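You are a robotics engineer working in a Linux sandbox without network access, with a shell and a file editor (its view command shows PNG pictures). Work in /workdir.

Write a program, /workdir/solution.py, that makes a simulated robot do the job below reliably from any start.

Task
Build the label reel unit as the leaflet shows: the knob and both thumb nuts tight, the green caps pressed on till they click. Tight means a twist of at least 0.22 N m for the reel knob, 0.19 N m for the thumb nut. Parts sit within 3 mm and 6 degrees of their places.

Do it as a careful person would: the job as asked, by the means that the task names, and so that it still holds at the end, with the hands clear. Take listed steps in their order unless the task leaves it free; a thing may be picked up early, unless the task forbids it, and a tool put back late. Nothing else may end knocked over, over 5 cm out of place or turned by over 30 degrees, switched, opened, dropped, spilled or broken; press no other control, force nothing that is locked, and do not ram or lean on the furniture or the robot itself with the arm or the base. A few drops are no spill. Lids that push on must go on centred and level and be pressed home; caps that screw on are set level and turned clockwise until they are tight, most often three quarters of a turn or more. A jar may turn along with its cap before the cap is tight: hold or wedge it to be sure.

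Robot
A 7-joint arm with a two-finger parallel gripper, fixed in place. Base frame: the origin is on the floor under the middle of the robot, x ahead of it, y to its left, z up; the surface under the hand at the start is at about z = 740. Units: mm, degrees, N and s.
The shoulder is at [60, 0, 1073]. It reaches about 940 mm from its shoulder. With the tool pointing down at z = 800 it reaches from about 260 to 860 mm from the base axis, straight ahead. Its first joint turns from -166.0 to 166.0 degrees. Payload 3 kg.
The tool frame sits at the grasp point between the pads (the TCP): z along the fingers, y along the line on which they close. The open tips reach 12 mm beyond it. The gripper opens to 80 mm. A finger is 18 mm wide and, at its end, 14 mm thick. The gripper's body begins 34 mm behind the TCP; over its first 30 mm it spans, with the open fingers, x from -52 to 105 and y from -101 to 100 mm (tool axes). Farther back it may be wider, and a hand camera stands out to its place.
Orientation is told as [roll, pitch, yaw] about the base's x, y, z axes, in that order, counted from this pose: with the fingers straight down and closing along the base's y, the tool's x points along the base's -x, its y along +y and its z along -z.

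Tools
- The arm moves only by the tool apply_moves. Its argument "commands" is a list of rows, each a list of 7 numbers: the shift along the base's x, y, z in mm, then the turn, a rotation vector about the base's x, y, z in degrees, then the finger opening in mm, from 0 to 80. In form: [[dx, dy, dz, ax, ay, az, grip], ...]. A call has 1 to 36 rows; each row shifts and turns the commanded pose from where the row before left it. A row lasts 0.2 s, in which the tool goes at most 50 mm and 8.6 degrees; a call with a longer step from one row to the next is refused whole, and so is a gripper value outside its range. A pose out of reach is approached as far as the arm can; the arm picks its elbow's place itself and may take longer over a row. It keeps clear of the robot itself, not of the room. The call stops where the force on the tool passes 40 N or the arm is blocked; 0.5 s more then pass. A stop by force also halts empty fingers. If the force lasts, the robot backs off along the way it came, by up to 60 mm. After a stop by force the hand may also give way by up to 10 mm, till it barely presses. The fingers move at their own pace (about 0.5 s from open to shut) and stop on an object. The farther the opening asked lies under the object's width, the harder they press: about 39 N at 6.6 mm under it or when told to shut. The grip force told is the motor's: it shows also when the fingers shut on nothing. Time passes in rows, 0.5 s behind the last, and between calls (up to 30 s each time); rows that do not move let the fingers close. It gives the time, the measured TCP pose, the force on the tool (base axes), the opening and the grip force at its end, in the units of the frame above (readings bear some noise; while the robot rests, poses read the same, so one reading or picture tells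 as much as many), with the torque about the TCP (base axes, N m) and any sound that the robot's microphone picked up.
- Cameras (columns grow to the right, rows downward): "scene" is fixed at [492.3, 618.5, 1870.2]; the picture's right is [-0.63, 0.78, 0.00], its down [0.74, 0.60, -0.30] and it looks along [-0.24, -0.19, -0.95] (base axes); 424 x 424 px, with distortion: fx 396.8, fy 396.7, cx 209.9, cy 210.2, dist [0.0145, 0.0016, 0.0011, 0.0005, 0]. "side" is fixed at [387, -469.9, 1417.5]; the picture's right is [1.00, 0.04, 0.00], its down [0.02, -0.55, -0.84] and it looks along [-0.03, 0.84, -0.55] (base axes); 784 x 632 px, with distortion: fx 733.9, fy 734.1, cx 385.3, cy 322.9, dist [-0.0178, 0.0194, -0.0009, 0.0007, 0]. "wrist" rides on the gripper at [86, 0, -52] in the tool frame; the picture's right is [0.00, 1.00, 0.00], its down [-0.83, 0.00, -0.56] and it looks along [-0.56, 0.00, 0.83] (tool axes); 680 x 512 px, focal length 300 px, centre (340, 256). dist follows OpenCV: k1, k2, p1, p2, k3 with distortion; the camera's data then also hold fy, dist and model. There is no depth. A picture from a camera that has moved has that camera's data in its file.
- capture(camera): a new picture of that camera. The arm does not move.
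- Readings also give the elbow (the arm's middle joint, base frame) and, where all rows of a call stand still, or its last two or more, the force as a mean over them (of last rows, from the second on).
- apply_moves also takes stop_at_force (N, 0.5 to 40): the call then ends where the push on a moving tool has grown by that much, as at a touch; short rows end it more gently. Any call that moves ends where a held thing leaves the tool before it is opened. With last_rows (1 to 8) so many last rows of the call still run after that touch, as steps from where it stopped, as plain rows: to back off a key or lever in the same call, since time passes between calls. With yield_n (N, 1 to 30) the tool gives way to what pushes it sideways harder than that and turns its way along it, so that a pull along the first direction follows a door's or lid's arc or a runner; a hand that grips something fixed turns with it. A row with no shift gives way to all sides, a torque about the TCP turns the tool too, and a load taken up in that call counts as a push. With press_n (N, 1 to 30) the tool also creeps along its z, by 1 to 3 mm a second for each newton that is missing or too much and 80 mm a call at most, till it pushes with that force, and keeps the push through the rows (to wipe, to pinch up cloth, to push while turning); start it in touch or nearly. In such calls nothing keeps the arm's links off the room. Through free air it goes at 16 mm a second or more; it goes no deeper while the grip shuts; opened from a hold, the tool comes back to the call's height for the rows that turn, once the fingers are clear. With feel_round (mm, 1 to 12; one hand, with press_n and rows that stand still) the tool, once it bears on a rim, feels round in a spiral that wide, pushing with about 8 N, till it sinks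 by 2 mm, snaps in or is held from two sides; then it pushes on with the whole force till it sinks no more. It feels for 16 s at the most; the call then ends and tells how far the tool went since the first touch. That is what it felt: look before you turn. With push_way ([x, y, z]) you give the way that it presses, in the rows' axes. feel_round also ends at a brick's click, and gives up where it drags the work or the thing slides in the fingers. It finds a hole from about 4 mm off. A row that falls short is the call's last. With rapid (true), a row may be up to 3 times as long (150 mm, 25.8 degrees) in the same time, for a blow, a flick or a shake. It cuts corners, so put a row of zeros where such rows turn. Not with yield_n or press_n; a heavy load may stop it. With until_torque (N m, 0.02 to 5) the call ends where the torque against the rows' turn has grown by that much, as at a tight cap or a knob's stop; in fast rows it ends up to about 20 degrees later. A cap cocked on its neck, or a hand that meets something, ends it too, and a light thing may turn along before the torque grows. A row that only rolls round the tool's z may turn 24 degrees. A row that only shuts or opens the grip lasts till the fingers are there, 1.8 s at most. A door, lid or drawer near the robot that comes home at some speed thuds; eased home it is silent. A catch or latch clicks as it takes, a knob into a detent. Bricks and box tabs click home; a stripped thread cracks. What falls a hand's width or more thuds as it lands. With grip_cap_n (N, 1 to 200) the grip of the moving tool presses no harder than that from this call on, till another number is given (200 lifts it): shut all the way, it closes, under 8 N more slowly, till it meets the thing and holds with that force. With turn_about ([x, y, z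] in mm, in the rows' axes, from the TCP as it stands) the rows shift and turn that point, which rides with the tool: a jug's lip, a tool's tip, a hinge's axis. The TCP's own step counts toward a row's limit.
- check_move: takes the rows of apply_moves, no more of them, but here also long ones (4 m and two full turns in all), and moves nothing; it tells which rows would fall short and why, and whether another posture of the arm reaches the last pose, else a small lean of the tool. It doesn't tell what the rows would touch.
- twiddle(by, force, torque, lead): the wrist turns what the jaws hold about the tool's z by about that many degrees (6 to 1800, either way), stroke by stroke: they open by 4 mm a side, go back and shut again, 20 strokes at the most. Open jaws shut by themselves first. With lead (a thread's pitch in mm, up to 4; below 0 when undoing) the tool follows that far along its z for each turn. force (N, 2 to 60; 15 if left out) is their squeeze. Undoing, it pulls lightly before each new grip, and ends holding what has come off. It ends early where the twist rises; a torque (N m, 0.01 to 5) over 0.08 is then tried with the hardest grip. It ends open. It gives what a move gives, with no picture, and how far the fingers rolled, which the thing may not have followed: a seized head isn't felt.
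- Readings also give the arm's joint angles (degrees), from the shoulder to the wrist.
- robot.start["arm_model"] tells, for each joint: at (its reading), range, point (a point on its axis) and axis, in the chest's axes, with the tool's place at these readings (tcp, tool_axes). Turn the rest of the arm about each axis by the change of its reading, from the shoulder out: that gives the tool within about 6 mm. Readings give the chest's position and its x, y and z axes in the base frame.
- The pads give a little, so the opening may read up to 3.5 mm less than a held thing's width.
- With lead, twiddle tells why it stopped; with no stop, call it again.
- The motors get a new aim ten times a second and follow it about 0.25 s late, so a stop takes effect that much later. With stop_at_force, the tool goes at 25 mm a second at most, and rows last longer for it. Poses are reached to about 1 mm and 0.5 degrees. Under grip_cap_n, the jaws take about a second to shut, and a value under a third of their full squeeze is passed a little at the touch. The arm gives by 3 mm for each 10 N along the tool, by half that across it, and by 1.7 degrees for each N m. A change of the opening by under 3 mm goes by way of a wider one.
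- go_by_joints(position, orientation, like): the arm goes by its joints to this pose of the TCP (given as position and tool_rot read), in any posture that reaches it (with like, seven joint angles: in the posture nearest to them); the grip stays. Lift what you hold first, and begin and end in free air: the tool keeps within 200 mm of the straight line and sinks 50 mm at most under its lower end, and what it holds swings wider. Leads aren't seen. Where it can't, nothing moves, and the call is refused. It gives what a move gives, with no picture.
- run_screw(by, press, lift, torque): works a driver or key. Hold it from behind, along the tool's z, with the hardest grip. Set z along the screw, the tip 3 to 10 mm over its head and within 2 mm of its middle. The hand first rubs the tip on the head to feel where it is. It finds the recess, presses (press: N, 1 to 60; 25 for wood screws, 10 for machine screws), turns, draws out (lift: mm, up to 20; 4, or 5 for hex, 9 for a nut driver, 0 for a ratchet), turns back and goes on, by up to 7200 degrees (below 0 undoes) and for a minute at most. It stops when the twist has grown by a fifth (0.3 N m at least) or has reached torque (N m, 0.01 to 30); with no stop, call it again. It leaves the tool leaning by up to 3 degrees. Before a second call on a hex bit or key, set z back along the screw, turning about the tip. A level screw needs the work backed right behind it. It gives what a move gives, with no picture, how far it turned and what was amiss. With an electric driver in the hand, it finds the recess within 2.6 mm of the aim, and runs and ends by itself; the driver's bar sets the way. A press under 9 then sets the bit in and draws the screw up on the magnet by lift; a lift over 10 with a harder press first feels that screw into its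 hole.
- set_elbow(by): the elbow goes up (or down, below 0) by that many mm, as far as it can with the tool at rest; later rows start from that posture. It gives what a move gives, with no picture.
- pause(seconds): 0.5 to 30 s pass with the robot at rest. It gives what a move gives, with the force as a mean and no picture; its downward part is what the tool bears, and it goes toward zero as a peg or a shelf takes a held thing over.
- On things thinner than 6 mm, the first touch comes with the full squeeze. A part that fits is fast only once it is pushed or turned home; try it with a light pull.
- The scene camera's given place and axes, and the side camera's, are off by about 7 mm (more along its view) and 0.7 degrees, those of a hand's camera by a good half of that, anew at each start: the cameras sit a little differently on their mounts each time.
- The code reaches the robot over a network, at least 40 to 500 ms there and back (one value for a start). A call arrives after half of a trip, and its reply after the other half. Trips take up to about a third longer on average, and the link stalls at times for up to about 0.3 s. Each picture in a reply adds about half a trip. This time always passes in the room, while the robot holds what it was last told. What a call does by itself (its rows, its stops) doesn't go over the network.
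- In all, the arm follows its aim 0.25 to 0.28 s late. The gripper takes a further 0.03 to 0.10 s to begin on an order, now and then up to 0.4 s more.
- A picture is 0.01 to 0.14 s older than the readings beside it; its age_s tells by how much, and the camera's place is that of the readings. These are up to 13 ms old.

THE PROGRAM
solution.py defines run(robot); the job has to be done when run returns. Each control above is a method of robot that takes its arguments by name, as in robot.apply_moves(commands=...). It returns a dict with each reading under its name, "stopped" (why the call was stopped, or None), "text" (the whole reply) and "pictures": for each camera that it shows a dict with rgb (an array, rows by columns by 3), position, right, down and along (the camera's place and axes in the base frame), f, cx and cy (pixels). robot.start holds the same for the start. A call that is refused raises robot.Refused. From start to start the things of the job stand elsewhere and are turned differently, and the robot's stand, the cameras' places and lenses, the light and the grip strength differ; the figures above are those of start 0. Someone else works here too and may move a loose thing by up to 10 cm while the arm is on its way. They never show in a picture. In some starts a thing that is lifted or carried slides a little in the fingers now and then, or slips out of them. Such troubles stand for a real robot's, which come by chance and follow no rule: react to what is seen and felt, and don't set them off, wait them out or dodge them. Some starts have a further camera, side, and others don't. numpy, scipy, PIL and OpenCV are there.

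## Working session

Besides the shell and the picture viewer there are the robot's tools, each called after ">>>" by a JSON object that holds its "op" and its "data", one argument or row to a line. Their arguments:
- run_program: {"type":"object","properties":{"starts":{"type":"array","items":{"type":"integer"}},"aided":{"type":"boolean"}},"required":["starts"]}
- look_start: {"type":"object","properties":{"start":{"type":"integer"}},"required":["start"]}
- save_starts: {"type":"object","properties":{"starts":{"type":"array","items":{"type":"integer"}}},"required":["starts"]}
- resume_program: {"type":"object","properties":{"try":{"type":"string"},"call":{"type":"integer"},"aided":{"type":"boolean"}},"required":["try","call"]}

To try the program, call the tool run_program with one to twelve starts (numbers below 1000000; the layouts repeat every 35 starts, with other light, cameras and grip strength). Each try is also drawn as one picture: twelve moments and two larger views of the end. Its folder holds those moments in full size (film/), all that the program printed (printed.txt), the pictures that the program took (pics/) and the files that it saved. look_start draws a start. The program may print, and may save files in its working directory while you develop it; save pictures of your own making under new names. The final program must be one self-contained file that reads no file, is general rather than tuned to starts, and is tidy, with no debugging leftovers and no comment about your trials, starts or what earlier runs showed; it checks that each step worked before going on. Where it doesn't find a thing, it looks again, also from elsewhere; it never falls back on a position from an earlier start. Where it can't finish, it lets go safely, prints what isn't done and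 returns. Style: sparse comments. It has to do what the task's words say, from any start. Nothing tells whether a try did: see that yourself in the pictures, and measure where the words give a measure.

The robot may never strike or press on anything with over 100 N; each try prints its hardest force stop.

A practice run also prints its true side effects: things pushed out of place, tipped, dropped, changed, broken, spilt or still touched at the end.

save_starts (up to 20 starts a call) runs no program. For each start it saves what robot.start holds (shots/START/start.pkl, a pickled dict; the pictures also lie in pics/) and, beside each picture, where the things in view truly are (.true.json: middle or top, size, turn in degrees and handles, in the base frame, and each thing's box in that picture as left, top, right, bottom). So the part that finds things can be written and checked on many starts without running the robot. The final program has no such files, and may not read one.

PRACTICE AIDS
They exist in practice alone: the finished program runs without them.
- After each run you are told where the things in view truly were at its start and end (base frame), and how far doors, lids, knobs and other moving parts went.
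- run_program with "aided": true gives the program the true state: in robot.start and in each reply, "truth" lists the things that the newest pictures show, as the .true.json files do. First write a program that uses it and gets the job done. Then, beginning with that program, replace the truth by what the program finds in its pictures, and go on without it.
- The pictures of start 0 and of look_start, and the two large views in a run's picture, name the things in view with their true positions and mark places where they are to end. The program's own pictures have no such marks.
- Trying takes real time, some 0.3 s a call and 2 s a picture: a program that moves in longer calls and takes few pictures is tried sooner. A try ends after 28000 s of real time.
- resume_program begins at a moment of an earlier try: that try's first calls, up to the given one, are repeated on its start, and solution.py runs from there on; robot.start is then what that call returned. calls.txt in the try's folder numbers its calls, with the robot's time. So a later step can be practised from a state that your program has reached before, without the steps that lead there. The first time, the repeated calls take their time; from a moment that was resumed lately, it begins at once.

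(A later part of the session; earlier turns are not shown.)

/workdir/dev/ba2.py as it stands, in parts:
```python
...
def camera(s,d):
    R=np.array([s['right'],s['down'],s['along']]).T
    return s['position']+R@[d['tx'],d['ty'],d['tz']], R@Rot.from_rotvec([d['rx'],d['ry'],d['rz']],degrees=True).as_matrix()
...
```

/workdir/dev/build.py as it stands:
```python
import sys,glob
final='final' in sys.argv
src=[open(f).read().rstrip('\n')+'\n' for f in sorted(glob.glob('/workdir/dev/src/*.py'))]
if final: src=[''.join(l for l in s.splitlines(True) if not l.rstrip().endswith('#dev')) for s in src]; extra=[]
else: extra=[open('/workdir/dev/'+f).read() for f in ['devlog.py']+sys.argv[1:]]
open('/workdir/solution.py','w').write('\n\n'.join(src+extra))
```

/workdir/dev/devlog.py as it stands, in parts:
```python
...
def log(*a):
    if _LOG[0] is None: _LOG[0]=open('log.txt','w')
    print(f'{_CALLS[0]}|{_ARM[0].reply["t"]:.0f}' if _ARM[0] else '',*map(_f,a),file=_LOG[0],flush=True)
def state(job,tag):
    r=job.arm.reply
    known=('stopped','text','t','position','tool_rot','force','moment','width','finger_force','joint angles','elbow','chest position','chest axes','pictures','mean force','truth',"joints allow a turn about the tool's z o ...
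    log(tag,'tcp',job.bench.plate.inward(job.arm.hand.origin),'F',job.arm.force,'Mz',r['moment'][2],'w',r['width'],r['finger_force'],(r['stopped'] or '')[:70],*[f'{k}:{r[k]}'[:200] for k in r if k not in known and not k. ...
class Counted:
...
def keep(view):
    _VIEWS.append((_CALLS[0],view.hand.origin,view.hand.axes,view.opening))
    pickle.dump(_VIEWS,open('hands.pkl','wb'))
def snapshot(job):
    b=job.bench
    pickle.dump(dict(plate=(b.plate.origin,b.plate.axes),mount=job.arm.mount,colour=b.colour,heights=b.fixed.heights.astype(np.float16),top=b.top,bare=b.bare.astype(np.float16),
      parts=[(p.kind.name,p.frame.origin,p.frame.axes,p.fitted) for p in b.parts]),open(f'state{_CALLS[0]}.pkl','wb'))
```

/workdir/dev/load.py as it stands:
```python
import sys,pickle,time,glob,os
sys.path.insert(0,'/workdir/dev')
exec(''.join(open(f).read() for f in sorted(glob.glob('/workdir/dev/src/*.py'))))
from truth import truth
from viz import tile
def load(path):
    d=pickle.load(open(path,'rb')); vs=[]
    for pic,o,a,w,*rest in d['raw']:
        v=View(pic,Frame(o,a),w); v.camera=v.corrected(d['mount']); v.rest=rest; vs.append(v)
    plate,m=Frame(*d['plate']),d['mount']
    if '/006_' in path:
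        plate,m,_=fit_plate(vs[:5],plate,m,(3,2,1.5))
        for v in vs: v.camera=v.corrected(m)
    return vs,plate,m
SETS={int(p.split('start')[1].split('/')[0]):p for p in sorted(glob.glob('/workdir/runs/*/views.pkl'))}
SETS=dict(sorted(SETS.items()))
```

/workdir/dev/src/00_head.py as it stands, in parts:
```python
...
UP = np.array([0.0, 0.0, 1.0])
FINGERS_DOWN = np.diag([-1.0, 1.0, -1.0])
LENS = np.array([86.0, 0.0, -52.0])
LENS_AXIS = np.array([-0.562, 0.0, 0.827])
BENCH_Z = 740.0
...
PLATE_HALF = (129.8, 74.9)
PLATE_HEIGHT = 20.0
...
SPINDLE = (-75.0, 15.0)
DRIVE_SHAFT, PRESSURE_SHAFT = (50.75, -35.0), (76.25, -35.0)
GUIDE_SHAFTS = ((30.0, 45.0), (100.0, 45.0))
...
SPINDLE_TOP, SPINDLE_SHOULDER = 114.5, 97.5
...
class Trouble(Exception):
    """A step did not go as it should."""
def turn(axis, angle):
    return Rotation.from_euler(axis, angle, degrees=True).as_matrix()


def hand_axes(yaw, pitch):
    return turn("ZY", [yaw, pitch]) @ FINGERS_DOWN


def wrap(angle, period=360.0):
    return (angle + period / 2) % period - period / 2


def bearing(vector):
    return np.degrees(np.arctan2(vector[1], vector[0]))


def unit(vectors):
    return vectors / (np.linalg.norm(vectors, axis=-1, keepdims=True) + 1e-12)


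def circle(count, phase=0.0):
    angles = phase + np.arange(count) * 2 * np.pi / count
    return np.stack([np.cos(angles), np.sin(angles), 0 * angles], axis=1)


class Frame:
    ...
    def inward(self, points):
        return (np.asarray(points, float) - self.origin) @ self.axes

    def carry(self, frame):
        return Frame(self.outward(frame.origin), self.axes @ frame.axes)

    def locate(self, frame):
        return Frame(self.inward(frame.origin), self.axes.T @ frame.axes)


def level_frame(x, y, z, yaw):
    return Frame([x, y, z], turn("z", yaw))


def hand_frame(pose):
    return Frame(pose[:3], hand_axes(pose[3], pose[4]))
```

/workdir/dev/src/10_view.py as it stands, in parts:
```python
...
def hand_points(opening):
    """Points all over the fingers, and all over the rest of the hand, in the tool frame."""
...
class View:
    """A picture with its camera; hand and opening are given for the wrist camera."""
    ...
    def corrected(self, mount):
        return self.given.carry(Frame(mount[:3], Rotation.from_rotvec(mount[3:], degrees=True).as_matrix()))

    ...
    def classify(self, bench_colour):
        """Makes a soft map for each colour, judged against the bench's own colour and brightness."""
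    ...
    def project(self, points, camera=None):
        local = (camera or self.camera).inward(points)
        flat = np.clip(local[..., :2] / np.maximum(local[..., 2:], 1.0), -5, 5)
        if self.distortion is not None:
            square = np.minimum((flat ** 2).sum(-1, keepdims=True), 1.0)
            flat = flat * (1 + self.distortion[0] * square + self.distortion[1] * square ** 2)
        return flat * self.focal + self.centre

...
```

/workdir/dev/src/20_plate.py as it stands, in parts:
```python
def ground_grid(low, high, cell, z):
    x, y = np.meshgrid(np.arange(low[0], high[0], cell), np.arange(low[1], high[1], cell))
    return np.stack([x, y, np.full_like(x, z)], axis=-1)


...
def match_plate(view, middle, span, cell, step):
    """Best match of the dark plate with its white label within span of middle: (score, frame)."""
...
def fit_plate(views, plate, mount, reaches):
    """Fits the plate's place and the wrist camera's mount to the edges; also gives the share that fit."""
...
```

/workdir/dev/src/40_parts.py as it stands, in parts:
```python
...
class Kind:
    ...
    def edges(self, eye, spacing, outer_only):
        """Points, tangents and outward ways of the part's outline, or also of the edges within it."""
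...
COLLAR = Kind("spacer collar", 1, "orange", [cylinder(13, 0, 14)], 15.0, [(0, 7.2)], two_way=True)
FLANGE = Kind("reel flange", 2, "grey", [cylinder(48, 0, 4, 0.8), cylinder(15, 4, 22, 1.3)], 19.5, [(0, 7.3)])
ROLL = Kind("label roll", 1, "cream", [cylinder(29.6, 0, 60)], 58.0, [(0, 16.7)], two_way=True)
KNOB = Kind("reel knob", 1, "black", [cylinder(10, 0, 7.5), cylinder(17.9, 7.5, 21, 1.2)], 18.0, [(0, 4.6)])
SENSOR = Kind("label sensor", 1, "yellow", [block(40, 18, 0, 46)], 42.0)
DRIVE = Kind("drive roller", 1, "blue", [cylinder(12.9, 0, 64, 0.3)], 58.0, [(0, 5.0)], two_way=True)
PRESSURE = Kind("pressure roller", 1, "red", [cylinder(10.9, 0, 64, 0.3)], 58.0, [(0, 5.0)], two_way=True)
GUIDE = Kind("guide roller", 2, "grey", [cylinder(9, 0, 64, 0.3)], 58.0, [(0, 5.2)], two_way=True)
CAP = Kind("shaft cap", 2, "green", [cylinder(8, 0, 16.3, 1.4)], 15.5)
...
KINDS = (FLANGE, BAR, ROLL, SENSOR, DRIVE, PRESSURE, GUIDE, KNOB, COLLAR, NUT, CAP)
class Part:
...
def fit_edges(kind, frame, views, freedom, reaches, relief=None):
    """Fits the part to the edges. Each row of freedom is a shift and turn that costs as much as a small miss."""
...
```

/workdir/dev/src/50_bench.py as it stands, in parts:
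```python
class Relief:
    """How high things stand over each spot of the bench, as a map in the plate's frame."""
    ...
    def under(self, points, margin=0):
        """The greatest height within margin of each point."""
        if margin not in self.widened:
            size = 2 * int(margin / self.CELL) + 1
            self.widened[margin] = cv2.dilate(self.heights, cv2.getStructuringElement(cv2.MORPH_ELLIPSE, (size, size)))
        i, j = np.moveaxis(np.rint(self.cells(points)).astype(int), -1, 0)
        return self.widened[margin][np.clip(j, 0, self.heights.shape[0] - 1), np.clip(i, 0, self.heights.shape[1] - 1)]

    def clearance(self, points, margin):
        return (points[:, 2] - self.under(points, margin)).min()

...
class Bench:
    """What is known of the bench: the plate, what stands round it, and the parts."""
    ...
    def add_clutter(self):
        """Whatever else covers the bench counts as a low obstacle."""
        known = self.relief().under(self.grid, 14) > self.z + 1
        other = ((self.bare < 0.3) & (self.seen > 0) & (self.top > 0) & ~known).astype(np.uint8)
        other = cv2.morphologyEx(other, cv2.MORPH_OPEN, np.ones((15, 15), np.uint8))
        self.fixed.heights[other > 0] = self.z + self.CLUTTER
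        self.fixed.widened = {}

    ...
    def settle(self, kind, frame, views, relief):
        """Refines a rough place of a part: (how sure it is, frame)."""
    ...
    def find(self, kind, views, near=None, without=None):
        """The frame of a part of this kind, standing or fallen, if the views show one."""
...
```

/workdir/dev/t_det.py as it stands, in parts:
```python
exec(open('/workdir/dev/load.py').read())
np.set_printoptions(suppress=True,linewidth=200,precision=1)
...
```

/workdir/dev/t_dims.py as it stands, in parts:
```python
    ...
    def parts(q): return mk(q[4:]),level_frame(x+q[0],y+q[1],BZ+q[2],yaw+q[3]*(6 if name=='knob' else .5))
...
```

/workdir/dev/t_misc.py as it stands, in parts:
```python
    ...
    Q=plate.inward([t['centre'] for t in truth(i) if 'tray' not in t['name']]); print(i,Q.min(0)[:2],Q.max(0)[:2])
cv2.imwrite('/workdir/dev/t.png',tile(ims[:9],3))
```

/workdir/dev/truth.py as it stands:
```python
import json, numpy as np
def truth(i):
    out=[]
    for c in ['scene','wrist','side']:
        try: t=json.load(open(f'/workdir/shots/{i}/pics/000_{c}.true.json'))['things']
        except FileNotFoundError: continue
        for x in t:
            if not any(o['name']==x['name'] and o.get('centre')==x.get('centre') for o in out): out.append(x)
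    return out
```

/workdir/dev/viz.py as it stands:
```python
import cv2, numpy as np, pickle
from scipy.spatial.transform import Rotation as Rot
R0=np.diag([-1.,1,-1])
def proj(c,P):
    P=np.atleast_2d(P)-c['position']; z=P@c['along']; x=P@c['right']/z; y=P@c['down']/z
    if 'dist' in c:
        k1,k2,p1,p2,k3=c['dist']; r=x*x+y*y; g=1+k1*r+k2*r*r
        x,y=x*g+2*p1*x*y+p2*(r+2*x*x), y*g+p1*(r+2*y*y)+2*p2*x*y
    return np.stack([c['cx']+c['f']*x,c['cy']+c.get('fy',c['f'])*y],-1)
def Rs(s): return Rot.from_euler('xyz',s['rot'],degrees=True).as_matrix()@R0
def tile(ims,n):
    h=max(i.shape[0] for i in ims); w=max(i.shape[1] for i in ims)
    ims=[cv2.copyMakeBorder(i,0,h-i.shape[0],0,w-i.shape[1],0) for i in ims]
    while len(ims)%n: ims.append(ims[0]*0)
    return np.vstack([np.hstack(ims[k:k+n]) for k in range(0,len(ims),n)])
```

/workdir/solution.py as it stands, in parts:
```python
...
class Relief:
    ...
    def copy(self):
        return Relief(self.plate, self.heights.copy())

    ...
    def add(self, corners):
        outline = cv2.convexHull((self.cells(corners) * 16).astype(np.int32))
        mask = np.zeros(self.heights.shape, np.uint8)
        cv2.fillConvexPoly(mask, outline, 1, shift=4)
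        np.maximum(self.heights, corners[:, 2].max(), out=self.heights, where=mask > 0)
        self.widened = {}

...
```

```bash
cd /workdir/dev; cat > src/30_arm.py <<'E'
class Arm:
    """Moves the hand by poses and keeps track of what it was last told."""
    ROLL_RANGE = (-95.0, 185.0)
    UPPER_REACH = 716.0

    def __init__(self, robot):
        self.robot = robot
        start = robot.start
        self.shoulder = np.add(start["chest position"], start["arm_model"]["point"][0])
        self.mount = np.zeros(6)
        self.grip = 80.0
        self.read(start, adopt=True)
        _ARM[0] = self  #dev

    def read(self, reply, adopt=False):
        self.reply = reply
        self.hand = Frame(reply["position"], turn("xyz", reply["tool_rot"]) @ FINGERS_DOWN)
        self.width = reply["width"]
        self.force = np.array(reply.get("mean force", reply["force"]))
        if adopt or "commanded pose" in reply["text"]:
            self.aim = self.hand
        return reply

    @property
    def pose(self):
        yaw, pitch, _ = Rotation.from_matrix(self.aim.axes @ FINGERS_DOWN).as_euler("ZYX", degrees=True)
        return np.array([*self.aim.origin, yaw, pitch])

    def azimuth(self, point):
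        return bearing(point[:2] - self.shoulder[:2])

    def radius(self, point):
        return np.linalg.norm(point[:2] - self.shoulder[:2])

    def roll(self, pose):
        """How far the wrist is turned from having the camera on the robot's side."""
        middle = np.mean(self.ROLL_RANGE)
        return wrap(pose[3] - self.azimuth(pose) - middle) + middle

    def stretch(self, pose):
        """How far the wrist joint is beyond its greatest distance from the shoulder."""
        way = hand_axes(*pose[3:])[:, 2]
        outward = pose[:3] - 207 * way - self.shoulder
        return np.linalg.norm(outward - 88 * unit(outward - (outward @ way) * way)) - self.UPPER_REACH

    def reaches(self, pose):
        flange = pose[:3] - 207 * hand_axes(*pose[3:])[:, 2]
        return (self.ROLL_RANGE[0] <= self.roll(pose) <= self.ROLL_RANGE[1] and self.stretch(pose) <= 0
                and min(self.radius(pose), self.radius(flange)) > 270)

    def drawn_in(self, pose, spare=0.0):
        pose = pose.copy()
        while self.stretch(pose) > -spare and self.radius(pose) > 400:
            pose[:2] -= 4 * unit(pose[:2] - self.shoulder[:2])
        return pose

    def rows(self, frames):
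        rows, last = [], self.aim
        for frame in frames:
            twist = Rotation.from_matrix(frame.axes @ last.axes.T).as_rotvec(degrees=True)
            rows.append([*map(float, frame.origin - last.origin), *map(float, twist), float(self.grip)])
            last = frame
        return rows

    def follow(self, frames, **options):
        """Runs one row for each frame; tells why it stopped, if it did."""
        for first in range(0, len(frames), 36):
            batch = frames[first:first + 36]
            rows = self.rows(batch)
            self.aim = batch[-1]
            reply = self.read(self.robot.apply_moves(commands=rows, **options))
            if reply["stopped"]:
                self.aim = self.hand
                return reply["stopped"]
        return None

    def line(self, start, end, stride):
        twist = Rotation.from_matrix(end.axes @ start.axes.T).as_rotvec(degrees=True)
        count = int(max(np.linalg.norm(end.origin - start.origin) / stride, np.linalg.norm(twist) / 5)) + 1
        return [Frame(start.origin + share * (end.origin - start.origin),
                      Rotation.from_rotvec(share * twist, degrees=True).as_matrix() @ start.axes)
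                for share in np.arange(1, count + 1) / count]

    def shift(self, vector, stride=20.0, **options):
        return self.follow(self.line(self.aim, Frame(self.aim.origin + vector, self.aim.axes), stride), **options)

    def set_grip(self, opening, **options):
        self.grip = float(np.clip(opening, 0, 80))
        return self.follow([self.aim] * 3, **options)

    def arc(self, start, end, stride=40.0):
        """Poses from start to end, swung round the shoulder so that the wrist stays in its range."""
        def polar(pose):
            return np.array([self.azimuth(pose), self.radius(pose), pose[2], self.roll(pose), pose[4]])

        first, change = polar(start), polar(end) - polar(start)
        length = np.linalg.norm([np.radians(change[0]) * max(first[1], first[1] + change[1]), *change[1:3]])
        count = int(max(length / stride, np.hypot(change[0] + change[3], change[4]) / 7.0)) + 1
        poses = []
        for share in (np.arange(count) + 0.5) / count:
            azimuth, radius, z, roll, pitch = first + share * change
            place = self.shoulder[:2] + radius * turn("z", azimuth)[:2, 0]
            poses.append(self.drawn_in(np.array([*place, z, azimuth + roll, pitch])))
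        return poses + [end]

    def rest(self, seconds=0.5):
        self.read(self.robot.pause(seconds=seconds))

    def look(self):
        self.rest()
        view = View(self.robot.capture(camera="wrist")["pictures"]["wrist"], self.hand, self.width)
        view.camera = view.corrected(self.mount)
        keep(view)  #dev
        return view

    def viewpoint(self, target, distance, roll, pitch):
        """The pose that shows target in the middle of the wrist picture, or as nearly as the arm can."""
        def aimed(lean):
            yaw = self.azimuth(target) + roll
            pose = np.array([*(target - hand_axes(yaw, lean) @ (LENS + distance * LENS_AXIS)), yaw, lean])
            pose[3] += np.clip(self.roll(pose), *np.add(self.ROLL_RANGE, (5, -5))) - self.roll(pose)
            return pose

        for lean in sorted(np.arange(-15, 41, 5.0), key=lambda lean: abs(lean - pitch)):
            pose = aimed(pitch if abs(lean - pitch) < 2.6 else lean)
            if self.reaches(pose) and self.stretch(pose) < -15 and self.radius(pose) > 340:
                return pose
        pose = aimed(pitch)
        pose[:2] += unit(pose[:2] - self.shoulder[:2]) * max(0.0, 340 - self.radius(pose))
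        return self.drawn_in(pose, 15)
E
cat > src/60_worker.py <<'E'
def raised(pose, z):
    return np.array([*pose[:2], z, *pose[3:]])


def pose_for(held, point, yaw):
    """The hand pose that stands the held part upright on point."""
    pitch = np.degrees(np.arctan2(held.axes[0, 2], -held.axes[2, 2]))
    return np.array([*(point - hand_axes(yaw, pitch) @ held.origin), yaw, pitch])


def room(relief, pose, opening):
    """The sideways margin that the hand keeps as it comes straight down to pose; 0 if it would touch."""
    fingers, body = map(hand_frame(pose).outward, hand_points(round(opening)))
    best = 0
    for margin in (2, 4, 8, 14):
        if relief.clearance(fingers, margin) < 1.5 or relief.clearance(body, margin + 4) < 1 + margin / 2:
            break
        best = margin
    return best


class Worker:
    """Finds, takes and carries parts without touching anything else."""
    SURVEY = ((-270, 130), (-270, -110), (50, -170), (330, -110), (330, 140), (30, 150))
    SQUEEZE = 30.0

    def __init__(self, robot):
        self.robot, self.arm = robot, Arm(robot)
        self.bench = self.part = self.held = None

    def move(self, frames):
        stop = self.arm.follow(frames)
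        if stop:
            log("STOP", stop)  #dev
            raise Trouble(f"the arm was stopped on its way ({stop})")

    def outline(self):
        """Points of the hand and of what it holds, in the tool frame."""
        points = hand_points(round(self.arm.width if self.part else max(self.arm.width, self.arm.grip)))
        return np.concatenate([*points, self.held.outward(self.part.kind.skin)] if self.part else points)

    def travel(self, goal):
        """Goes straight up as far as needed, over, and straight down to goal."""
        arm, start = self.arm, self.arm.pose
        path = arm.arc(start, goal)
        if self.bench is not None:
            relief, outline = self.bench.relief(self.part), self.outline()
            np.maximum(relief.heights, self.bench.z + 60, out=relief.heights)
            for height in np.arange(min(start[2], goal[2]), 1200, 12):
                first, last = raised(start, max(start[2], height)), raised(goal, max(goal[2], height))
                path = [first] + arm.arc(first, last)
                if all(relief.clearance(hand_frame(pose).outward(outline), 30) > 20 for pose in path):
                    break
        frames = [hand_frame(pose) for pose in path]
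        frames = arm.line(arm.aim, frames[0], 30) + frames + arm.line(frames[-1], hand_frame(goal), 25)
        self.move(frames + frames[-1:])

    def look_at(self, target, distance=280, roll=0, pitch=25):
        pose = self.arm.viewpoint(target, distance, roll, pitch)
        if self.bench is not None:
            relief, outline = self.bench.relief(self.part), self.outline()
            while relief.clearance(hand_frame(pose).outward(outline), 30) < 20:
                distance += 20
                pose = self.arm.viewpoint(target, distance, roll, pitch)
        self.travel(pose)
        return self.arm.look()

    def find_plate(self):
        """Finds the plate, and sets the wrist camera right by views of it from all sides."""
        arm = self.arm
        views = [View(picture, arm.hand if name == "wrist" else None)
                 for name, picture in self.robot.start["pictures"].items()]
        guesses = sorted((match_plate(view, (200, 0), 750, 6.0, 6) for view in views), key=lambda guess: -guess[0])
        places = [plate.origin for score, plate in guesses if score > 0.4]
        places += [np.array([*(arm.shoulder + 600 * turn("z", azimuth)[:, 0])[:2], BENCH_Z]) for azimuth in (60, 25, -10, 95)]
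        for place in places:
            score, plate = match_plate(self.look_at(place, 420, 0, 30), place, 250, 4.0, 3)
            if score < 0.5:
                continue
            views = [self.look_at(plate.origin, 380, 0, 30)]
            _, plate = match_plate(views[0], plate.origin, 30, 2.5, 2)
            plate, _, share = fit_plate(views, plate, arm.mount, (5, 3))
            log("plate", score, share)  #dev
            if share < 0.3:
                continue
            for sight in ((270, -70, 12), (250, 0, 0), (260, 80, 30), (260, 170, 8)):
                views.append(self.look_at(plate.origin + 15 * UP, *sight))
            plate, mount, share = fit_plate(views, plate, arm.mount, (8, 5, 3, 2, 1.5))
            self.travel(arm.viewpoint(plate.origin, 380, 90, 20))
            log("plate", plate.origin, plate.yaw, "mount", mount, share)  #dev
            if share > 0.55:
                arm.mount = mount
                return plate, views
        raise Trouble("the base plate was not found")

    def scan(self, plate, again=0):
        """Views of the whole bench; each further scan looks from other places."""
        shift = 50 * min(again, 1) * turn("z", 100 * again)[:, 0]
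        return [self.look_at(plate.outward(np.add([x, y, -PLATE_HEIGHT], shift)), 400 if y > 145 else 350, 0, 25)
                for x, y in self.SURVEY]

    def survey(self):
        plate, views = self.find_plate()
        views += self.scan(plate)
        bench = self.bench = Bench(plate, views)
        for again in range(3):
            if again:
                views = self.classified(self.scan(plate, again)) + views[:5]
            for kind in KINDS:
                for _ in range(kind.count - sum(part.kind is kind for part in bench.parts)):
                    frame = bench.find(kind, views)
                    if frame is not None:
                        bench.parts.append(Part(kind, frame))
            if len(bench.parts) == sum(kind.count for kind in KINDS):
                break
        bench.add_clutter()

    def classified(self, views):
        for view in views:
            view.classify(self.bench.colour)
        return views

    def recover(self, part):
        """Looks for a missing part: round its last place from several sides, then all over the bench."""
        views, place = [], part.middle
        for roll, pitch, distance in ((0, 30, 330), (70, 10, 300), (-70, 10, 300)):
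            views += self.classified([self.look_at(place, distance, roll, pitch)])
            frame = self.bench.find(part.kind, views, (place, 220), part) if len(views) > 1 else None
            if frame is not None:
                break
        for again in (1, 2):
            if frame is None:
                frame = self.bench.find(part.kind, self.classified(self.scan(self.bench.plate, again)), (place, 2000), part)
        if frame is None:
            raise Trouble(f"the {part.kind.name} is nowhere to be seen")
        part.frame, part.missing = frame, False

    def sight(self, part):
        """A fresh view of the part and of its neighbours."""
        for _ in range(3):
            if part.missing:
                self.recover(part)
            view, = self.classified([self.look_at(part.middle)])
            self.bench.follow(view)
            if not part.missing:
                return view
        raise Trouble(f"the {part.kind.name} could not be made out")

    def grasps(self, part, pitches):
        """Hand poses round the part, each with its cost."""
        kind, frame = part.kind, part.frame
        if kind.round:
            yaws = np.arange(0, 360, 7.5)
        else:
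            yaws = frame.yaw + np.array([0, 180]) + 90 * (kind is SENSOR)
        for yaw, pitch, extra in itertools.product(yaws, pitches, (0.0, 2.0, 4.5)):
            pose = np.array([*frame.outward((kind.hold + extra) * UP), yaw, pitch])
            yield pose, extra + abs(pitch) / 5 + abs(self.arm.roll(pose)) / 60

    def plan(self, part, pitches, suits=lambda pose: True):
        """The best grasp of a part, as (pose, opening), or None."""
        relief, best = self.bench.relief(part), (np.inf, None)
        for pose, cost in sorted(self.grasps(part, pitches), key=lambda grasp: grasp[1]):
            if cost >= best[0] or not self.arm.reaches(pose):
                continue
            width = part.kind.width(hand_axes(*pose[3:])[:, 1] @ part.frame.axes)
            for gap, penalty in ((8, 0), (4, 4)):
                margin = room(relief, pose, min(width + 2 * gap, 80))
                total = cost + penalty + {0: np.inf, 2: 12, 4: 5, 8: 1.5, 14: 0}[margin]
                if total < best[0] and suits(pose):
                    best = (total, (pose, min(width + 2 * gap, 80)))
        log("  plan", part.kind.name, best[0], *(() if best[1] is None else (best[1][0], "roll", self.arm.roll(best[1][0]), best[1][1])))  #dev
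        return best[1]

    def take(self, part, grasp, view):
        """Checks the part's place from close by, grips it and lifts it; tells whether that worked."""
        arm, bench, kind = self.arm, self.bench, part.kind
        pose, opening = grasp
        arm.grip = opening
        self.travel(raised(pose, pose[2] + 40))
        views = [view] + self.classified([arm.look()])
        relief = bench.relief(part)
        sure, frame = bench.settle(kind, part.frame, views, relief)
        close, _ = bench.settle(kind, frame, views[1:], relief)
        change = frame.outward(kind.middle) - part.middle
        log("  near", sure, close, change, frame.origin[2] - bench.z)  #dev
        if min(sure, close) < 0.5:
            part.missing = close < 0.5
            return False
        change[2] = np.clip(change[2], -1.0, 6.0)
        pose = pose + [*change, 0 if kind.round else wrap(frame.yaw - part.frame.yaw), 0]
        part.frame = frame
        if not room(relief, raised(pose, pose[2] + 1), opening):
            return False
        self.move(arm.line(arm.aim, hand_frame(raised(pose, pose[2] + 30)), 10))
        stop = arm.follow(arm.line(arm.aim, hand_frame(raised(pose, pose[2] + 5)), 5)
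                          + arm.line(hand_frame(raised(pose, pose[2] + 5)), hand_frame(pose), 1.5), stop_at_force=7)
        if stop and arm.hand.origin[2] > pose[2] + 2.5:
            state(self, "  BLOCKED")  #dev
            arm.shift(40 * UP)
            return False
        if stop:
            arm.shift(1.5 * UP)
        arm.set_grip(0, grip_cap_n=self.SQUEEZE)
        arm.rest()
        width = kind.width(arm.hand.axes[:, 1] @ frame.axes)
        log("  grip", arm.width, "of", width, arm.reply["finger_force"], "at", arm.hand.origin - pose[:3], "F", arm.force)  #dev
        if not -4.5 < arm.width - width < 1.5:
            arm.set_grip(opening)
            arm.shift(40 * UP)
            return False
        if kind.round and part.upright:
            frame = Frame(frame.origin, frame.axes @ turn("z", pose[3] - frame.yaw))
        self.part, self.held = part, arm.hand.locate(frame)
        self.held.origin[1] -= self.held.outward(kind.middle)[1]
        self.lift(relief)
        return True

    def lift(self, relief):
        """Lifts the part, sliding it out first if its rim lies under the plate."""
        arm, skin = self.arm, self.arm.hand.carry(self.held).outward(self.part.kind.skin) + 2 * UP
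        plate = self.bench.plate

        def covered(points):
            return (np.abs(plate.inward(points)[:, :2]) < np.add(PLATE_HALF, 4)).all(1).any()

        if self.part.kind is FLANGE and covered(skin) and skin[:, 2].min() < plate.origin[2] - 8:
            outline = arm.hand.outward(self.outline()) + 2 * UP
            ways = [(length, way) for length in range(6, 60, 4) for way in circle(24) if not covered(skin + length * way)]
            fouls = [sum((points[:, 2] < relief.under(points, 2)).sum()
                         for points in (outline + share * length * way for share in (0.5, 1.0))) + length / 10
                     for length, way in ways]
            length, way = ways[int(np.argmin(fouls))]
            log("  slide out", length, way, min(fouls))  #dev
            self.move(arm.line(arm.aim, Frame(arm.aim.origin + 2 * UP, arm.aim.axes), 2))
            arm.shift(length * way, 4, stop_at_force=8)
        self.move(arm.line(arm.aim, Frame(arm.aim.origin + 25 * UP, arm.aim.axes), 8))

    def check_hold(self):
        """Measures how the part sits in the fingers now."""
        arm, kind = self.arm, self.part.kind
        view, = self.classified([arm.look()])
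        hand = arm.hand
        freedom = np.zeros((3, 6))
        freedom[:2, :3] = hand.axes.T[[0, 2]] * 2.0
        freedom[2, 3:] = hand.axes[:, 1] * 3.0
        frame, share = fit_edges(kind, hand.carry(self.held), [view], freedom, (8, 4, 2, 1.5))
        held = hand.locate(frame)
        log("  hold", self.held.origin, "->", held.origin, "turn", Rotation.from_matrix(held.axes @ self.held.axes.T).as_rotvec(degrees=True)[1], share, "w", arm.width)  #dev

    def let_go(self, gap=6.0):
        arm, part = self.arm, self.part
        part.frame = arm.hand.carry(self.held)
        self.part = self.held = None
        arm.set_grip(arm.width + 2 * gap + 2)
        arm.shift(30 * UP, 10)

    def bottom(self):
        return self.arm.hand.outward(self.held.origin)

    def centre(self, point):
        """Brings the middle of the part's underside over point."""
        for _ in range(4):
            miss = (point - self.bottom()) * [1, 1, 0]
            if np.linalg.norm(miss) < 0.3:
                break
            self.move([Frame(self.arm.aim.origin + 0.8 * miss, self.arm.aim.axes)] * 3)
        log("  centred", _, miss[:2])  #dev

    def lower(self, z, stride=2.0, force=7.0):
        """Lowers the part till its underside is at z or it meets something."""
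        return self.arm.shift((z - self.bottom()[2]) * UP, stride, stop_at_force=force)

    def set_down(self, suits):
        """Stands the held part on a free spot from where it can be taken better."""
        arm, bench, part = self.arm, self.bench, self.part
        relief, here = bench.relief(part), arm.hand.origin
        spots = bench.plate.outward(ground_grid((-330, -200), (420, 150), 25.0, -PLATE_HEIGHT).reshape(-1, 3))
        free = relief.under(spots, int(part.kind.radius) + 24) < bench.z + 1
        spots = [spot for spot in spots[free] if 400 < arm.radius(spot) < 720]
        spots.sort(key=lambda spot: np.linalg.norm(spot - here))
        roll = arm.roll(arm.pose)
        for wanted, spot, change in itertools.product((14, 4), spots, (0, 30, -30, 60, -60, 90, -90, 135, -135, 180)):
            pose = pose_for(self.held, spot, arm.azimuth(spot) + roll + change)
            if arm.reaches(pose) and room(relief, raised(pose, pose[2] + 1), arm.width + 14) >= wanted:
                frame = hand_frame(pose).carry(self.held)
                if suits(relief, frame):
                    break
        else:
            raise Trouble(f"there is no free spot for the {part.kind.name}")
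        log("  set down", bench.plate.inward(spot), pose)  #dev
        self.travel(raised(pose, pose[2] + 25))
        self.check_hold()
        self.lower(spot[2] + 8, 5)
        self.lower(spot[2] - 3, 1.2, 5.0)
        state(self, "  stood")  #dev
        self.let_go()
        part.frame = level_frame(*part.frame.origin[:2], bench.z, part.frame.yaw)

    def fetch(self, part, pitch):
        """Takes the part so that it stands upright with the hand at this pitch."""
        def suits(relief, frame):
            return any(self.arm.reaches(pose) and room(relief, pose, part.kind.width([1, 0, 0]) + 16) >= 4
                       for pose, _ in self.grasps(Part(part.kind, frame), (pitch,)))

        for _ in range(8):
            view = self.sight(part)
            grasp = self.plan(part, (pitch,)) if part.upright else None
            if grasp is not None:
                if self.take(part, grasp, view):
                    return
                continue
            grasp = self.plan(part, np.arange(-30, 46, 5.0))
            if grasp is None:
                raise Trouble(f"the hand cannot get at the {part.kind.name}")
            if self.take(part, grasp, view):
                self.set_down(suits)
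        raise Trouble(f"the {part.kind.name} could not be taken")
E
cat > x3.py <<'E'
def restore(w,path):
    d=pickle.load(open(path,'rb')); b=w.bench=Bench.__new__(Bench)
    b.plate=Frame(*d['plate']); b.z=b.plate.origin[2]-20; b.colour=d['colour']; b.top=d['top']; b.bare=d['bare']; w.arm.mount=d['mount']
    b.fixed=Relief(b.plate,d['heights'].astype(np.float32)); KN={k.name:k for k in KINDS}; b.parts=[]
    for n,o,a,f in d['parts']:
        p=Part(KN[n],Frame(o,a)); p.fitted=f; b.parts.append(p)
def put(w,kind,place,seat,entry,rel,pitch=0,off=(0,0),let=True):
    b=w.bench; arm=w.arm; log('==',kind.name)
    part=next(p for p in b.parts if p.kind is kind and not p.fitted)
    w.fetch(part,pitch); P=b.plate.outward([place[0]+off[0],place[1]+off[1],entry+8])
    w.travel(pose_for(w.held,P,b.plate.yaw+rel)); w.check_hold(); w.centre(P)
    z0=b.plate.origin[2]; low=seat-1
    if place==SPINDLE: low=max(low,SPINDLE_TOP+3-34-w.held.origin[2])
    w.lower(z0+low); state(w,'  down'); log('  bottom',b.plate.inward(w.bottom()))
    if let: done(w,part,place,seat)
    return part
def done(w,part,place,seat):
    if w.part: w.let_go()
    part.frame=w.bench.plate.carry(level_frame(*place,seat,0)); part.fitted=True; w.arm.look(); snapshot(w)
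def run(robot):
    w=Worker(Counted(robot))
    try:
        w.survey(); snapshot(w)
        put(w,COLLAR,SPINDLE,0,114.5,90); put(w,FLANGE,SPINDLE,14,114.5,90); put(w,ROLL,SPINDLE,18,114.5,90); put(w,FLANGE,SPINDLE,78,114.5,90)
        p=put(w,KNOB,SPINDLE,100,114.5,90,let=False)
        for k in range(3):
            w.arm.read(w.robot.twiddle(by=720,force=15,torque=0.3,lead=1.25),adopt=True); state(w,'  twiddle'); log(w.arm.reply['text'])
        w.part=None; w.arm.grip=60; w.arm.shift(30*UP,10); done(w,p,SPINDLE,100)
        put(w,DRIVE,DRIVE_SHAFT,2.5,77,0); put(w,PRESSURE,PRESSURE_SHAFT,2.5,77,0)
        put(w,SENSOR,(-65,-58),0,16,90,-20)
        for g in GUIDE_SHAFTS: put(w,GUIDE,g,2.5,77,90)
        p=put(w,CAP,GUIDE_SHAFTS[0],66,77,90,let=False)
    except Exception: log(traceback.format_exc())
E
python3 build.py x3.py
```

```text
(no output)
```

>>> {"op": "run_program", "data": {
  "starts": [0]
}}

```text
start 0: the program ran to its end; ended at 327 s after 127 calls; force stops 0; side effects: none; picture: runs/010_start0/film.png
truly, at the start (base frame, mm): spacer collar middle [70.0, 741.0, 747.0], turned -79.0 degrees; reel flange middle [179.0, 589.0, 751.0], turned 164.0 degrees; reel flange middle [-16.0, 602.0, 751.0], turned 156.0 degrees; small label roll middle [214.0, 757.0, 770.0], turned -132.0 degrees; label sensor middle [239.0, 676.0, 763.0], turned -16.0 degrees; drive roller middle [681.0, 366.0, 772.0], turned 87.0 degrees; pressure roller middle [610.0, 351.0, 772.0], turned 142.0 degrees; guide roller middle [535.0, 69.0, 772.0], turned 48.0 degrees; guide roller middle [475.0, 294.0, 772.0], turned 50.0 degrees; bearing bar middle [200.0, 374.0, 747.0], turned 173.0 degrees; reel knob middle [68.0, 467.0, 750.0],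 turned -62.0 degrees; thumb nut middle [278.0, 238.0, 748.0], turned -53.0 degrees; thumb nut middle [729.0, 267.0, 748.0], turned -153.0 degrees; shaft cap middle [522.0, 430.0, 748.0], turned 19.0 degrees; shaft cap middle [542.0, 209.0, 748.0], turned -158.0 degrees; small parts tray middle [436.0, 221.0, 744.0], turned -45.0 degrees
truly, at the end (base frame, mm): spacer collar middle [159.0, 734.0, 747.0], turned -85.0 degrees; reel flange middle [179.0, 589.0, 751.0], turned 164.0 degrees; reel flange middle [-16.0, 602.0, 751.0], turned 156.0 degrees; small label roll middle [214.0, 757.0, 770.0], turned -132.0 degrees; label sensor middle [239.0, 676.0, 763.0], turned -16.0 degrees; drive roller middle [681.0, 366.0, 772.0], turned 87.0 degrees; pressure roller middle [610.0, 351.0, 772.0], turned 142.0 degrees; guide roller middle [535.0, 69.0, 772.0], turned 48.0 degrees; guide roller middle [475.0, 294.0, 772.0], turned 50.0 degrees; bearing bar middle [200.0, 374.0, 747.0], turned 173.0 degrees; reel knob middle [68.0, 467.0, 750.0], turned -62.0 degrees; thumb nut middle [278.0, 238.0, 748.0], turned -53.0 degrees; thumb nut middle [729.0, 267.0, 748.0], turned -153.0 degrees; shaft cap middle [522.0, 430.0, 748.0], turned 19.0 degrees; shaft cap middle [542.0, 209.0, 748.0], turned -158.0 degrees; leaflet middle [524.0, 661.0, 873.0], turned -48.0 degrees
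```

```bash
cd /workdir; cat runs/010_start0/log.txt | cut -c1-220
```

```text
6|13 plate 0.70 0.67
19|45 plate [313.8 483.6 760.5] -44.76 mount [-3.5 -1.1 -1.4 0.3 -0.1 -0.1] 0.82
37|78   find reel flange 0.88 0.88 [178.4 588.0 751.3] 
37|78   find reel flange 0.84 0.84 [-16.7 600.7 751.6] 
37|78   find bearing bar 0.78 0.78 [200.2 373.8 747.2] 
37|78   find label roll 0.84 0.84 [212.6 756.4 771.8] 
37|78   find label sensor 0.90 0.90 [238.5 675.4 763.3] 
37|78   find drive roller 0.75 0.75 [681.8 366.8 770.7] 
37|78   find pressure roller 0.94 0.94 [610.0 352.3 772.2] 
37|78   find guide roller 0.82 0.82 [536.7 68.7 770.6] 
37|78   find guide roller 0.77 0.77 [475.2 293.8 772.2] 
37|78   find reel knob 0.87 0.87 [67.3 466.1 750.9] 
37|78   find spacer collar 0.91 0.91 [68.6 740.1 747.4] 
37|78   find thumb nut 0.85 0.85 [279.0 237.7 749.5] 
37|78   find thumb nut 0.80 0.80 [729.1 268.0 748.2] 
37|78   find shaft cap 0.92 0.92 [522.0 430.4 747.3] 
37|78   find shaft cap 0.82 0.82 [542.9 209.1 746.6] 
37|78 == spacer collar
40|114   plan spacer collar 0.36 [68.6 740.1 755.4 67.5 0.0] roll -21.84 42.08
43|120   near 0.46 0.00 [0.9 2.0 -3.4] -3.48
49|132   find spacer collar 0.92 0.92 [159.0 734.3 747.0] 
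52|139   plan spacer collar 18.50 [159.0 734.3 759.5 202.5 0.0] roll 120.17 42.08
55|148   near 0.91 0.00 [0.5 0.9 -3.6] -4.04
61|163   find spacer collar 0.89 0.89 [159.0 734.0 747.0] 
64|170   plan spacer collar 18.38 [159.0 734.0 759.5 195.0 0.0] roll 112.68 42.02
67|178   near 0.90 0.00 [0.3 2.0 -4.9] -5.31
73|193   find spacer collar 0.90 0.90 [159.1 733.9 746.4] 
76|200   plan spacer collar 18.38 [159.1 733.9 758.9 195.0 0.0] roll 112.68 42.02
79|208   near 0.92 0.00 [0.2 1.8 -4.1] -5.12
85|222   find spacer collar 0.88 0.88 [158.9 734.0 746.4] 
88|229   plan spacer collar 18.38 [158.9 734.0 758.9 195.0 0.0] roll 112.66 42.02
91|237   near 0.92 0.00 [0.5 1.9 -4.5] -5.57
97|252   find spacer collar 0.88 0.88 [158.9 733.9 746.5] 
100|259   plan spacer collar 18.38 [158.9 733.9 759.0 195.0 0.0] roll 112.66 42.02
103|267   near 0.91 0.00 [0.4 1.8 -4.0] -4.96
109|282   find spacer collar 0.87 0.87 [159.0 734.0 746.8] 
112|288   plan spacer collar 18.38 [159.0 734.0 759.3 195.0 0.0] roll 112.67 42.02
115|297   near 0.92 0.00 [0.3 0.9 -3.1] -3.74
121|311   find spacer collar 0.89 0.89 [158.9 733.8 746.7] 
124|318   plan spacer collar 18.38 [158.9 733.8 759.2 195.0 0.0] roll 112.67 42.02
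127|326   near 0.90 0.00 [0.5 1.9 -4.1] -4.84
127|326 Traceback (most recent call last):
  File "solution.py", line 1248, in run
    put(w,COLLAR,SPINDLE,0,114.5,90); put(w,FLANGE,SPINDLE,14,114.5,90); put(w,ROLL,SPINDLE,18,114.5,90); put(w,FLANGE,SPINDLE,78,114.5,90)
    ~~~^^^^^^^^^^^^^^^^^^^^^^^^^^^^^
  File "solution.py", line 1234, in put
    w.fetch(part,pitch); P=b.plate.outward([place[0]+off[0],place[1]+off[1],entry+8])
    ~~~~~~~^^^^^^^^^^^^
  File "solution.py", line 1192, in fetch
    raise Trouble(f"the {part.kind.name} could not be taken")
<run_path>.Trouble: the spacer collar could not be taken
```

```bash
cd /workdir/dev; cat > dbg.py <<'E'
exec(open('/workdir/dev/load.py').read()); exec(open('/workdir/dev/devlog.py').read())
import json
np.set_printoptions(suppress=True,linewidth=200,precision=2)
def log(*a): print(*map(_f,a))
_s=open('/workdir/dev/x3.py').read(); exec(_s[:_s.index('def put(')])
class Run:
    def __init__(s,name,state=None):
        s.dir=glob.glob(f'/workdir/runs/{name}*')[0]; s.hands=pickle.load(open(s.dir+'/hands.pkl','rb'))
        s.pics=sorted(glob.glob(s.dir+'/pics/*_wrist.png'),key=lambda f:int(os.path.basename(f).split('_')[0]))[1:]
        s.states={int(os.path.basename(f)[5:-4]):f for f in glob.glob(s.dir+'/state*.pkl')}
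        s.arm=type('A',(),{})(); s.bench=None
        if s.states: restore(s,s.states[min(s.states)])
    def at(s,call): restore(s,s.states[max(k for k in s.states if k<=call)]); return s.bench
    def view(s,call):
        k=max(i for i,h in enumerate(s.hands) if h[0]<=call); f=s.pics[k]; _,o,a,w=s.hands[k]
        j=json.load(open(f[:-4]+'.json')); j=j.get('camera',j)
        pic=dict(j,rgb=cv2.imread(f)[...,::-1]); v=View(pic,Frame(o,a),w)
        if s.bench is not None: v.camera=v.corrected(s.arm.mount); v.classify(s.bench.colour)
        return v
def draw(v,items=(),gamma=.8,scale=1):
    im=cv2.resize((255*(v.rgb[...,::-1]/255.)**gamma).astype(np.uint8),None,fx=scale,fy=scale,interpolation=cv2.INTER_CUBIC)
    for kind,f in items:
        p,_,_=kind.edges(f.inward(v.camera.origin),2.5,False)
        for q in (v.project(f.outward(p))+.5)*scale-.5: cv2.circle(im,tuple((q*16).astype(int)),10,(255,0,255),-1,cv2.LINE_AA,4)
    return im
def show(ims,n=3): cv2.imwrite('/workdir/dev/t.png',tile(list(ims),n))
E
cat /workdir/runs/010_start0/pics/*_wrist.json | tail -c 600; python3 - <<'E'
exec(open('/workdir/dev/dbg.py').read())
r=Run('010'); f=level_frame(159,734,740,0)
vs=[r.view(c) for c in (40,43,52,55)]
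show([draw(v,[(COLLAR,f)]) for v in vs]+[cv2.cvtColor((v.colours['orange']*155+v.unhidden*100).astype(np.uint8),cv2.COLOR_GRAY2BGR) for v in vs[2:]],3)
E
```

```text
": 0.087}{"position": [269.7, 673.8, 1021.7], "right": [-0.4672, -0.8842, -0.0018], "down": [-0.8058, 0.4251, 0.4121], "along": [-0.3637, 0.194, -0.9111], "f": 299.5, "cx": 340.0, "cy": 256.0, "age_s": 0.081}{"position": [148.1, 639.3, 1013.4], "right": [-0.9911, 0.1332, 0.0003], "down": [0.1258, 0.935, 0.3317], "along": [0.0439, 0.3288, -0.9434], "f": 299.5, "cx": 340.0, "cy": 256.0, "age_s": 0.088}{"position": [245.1, 754.2, 853.6], "right": [0.2574, -0.9663, 0.004], "down": [-0.7995, -0.2107, 0.5624], "along": [-0.5426, -0.148, -0.8269], "f": 299.5, "cx": 340.0, "cy": 256.0, "age_s": 0.083}
```

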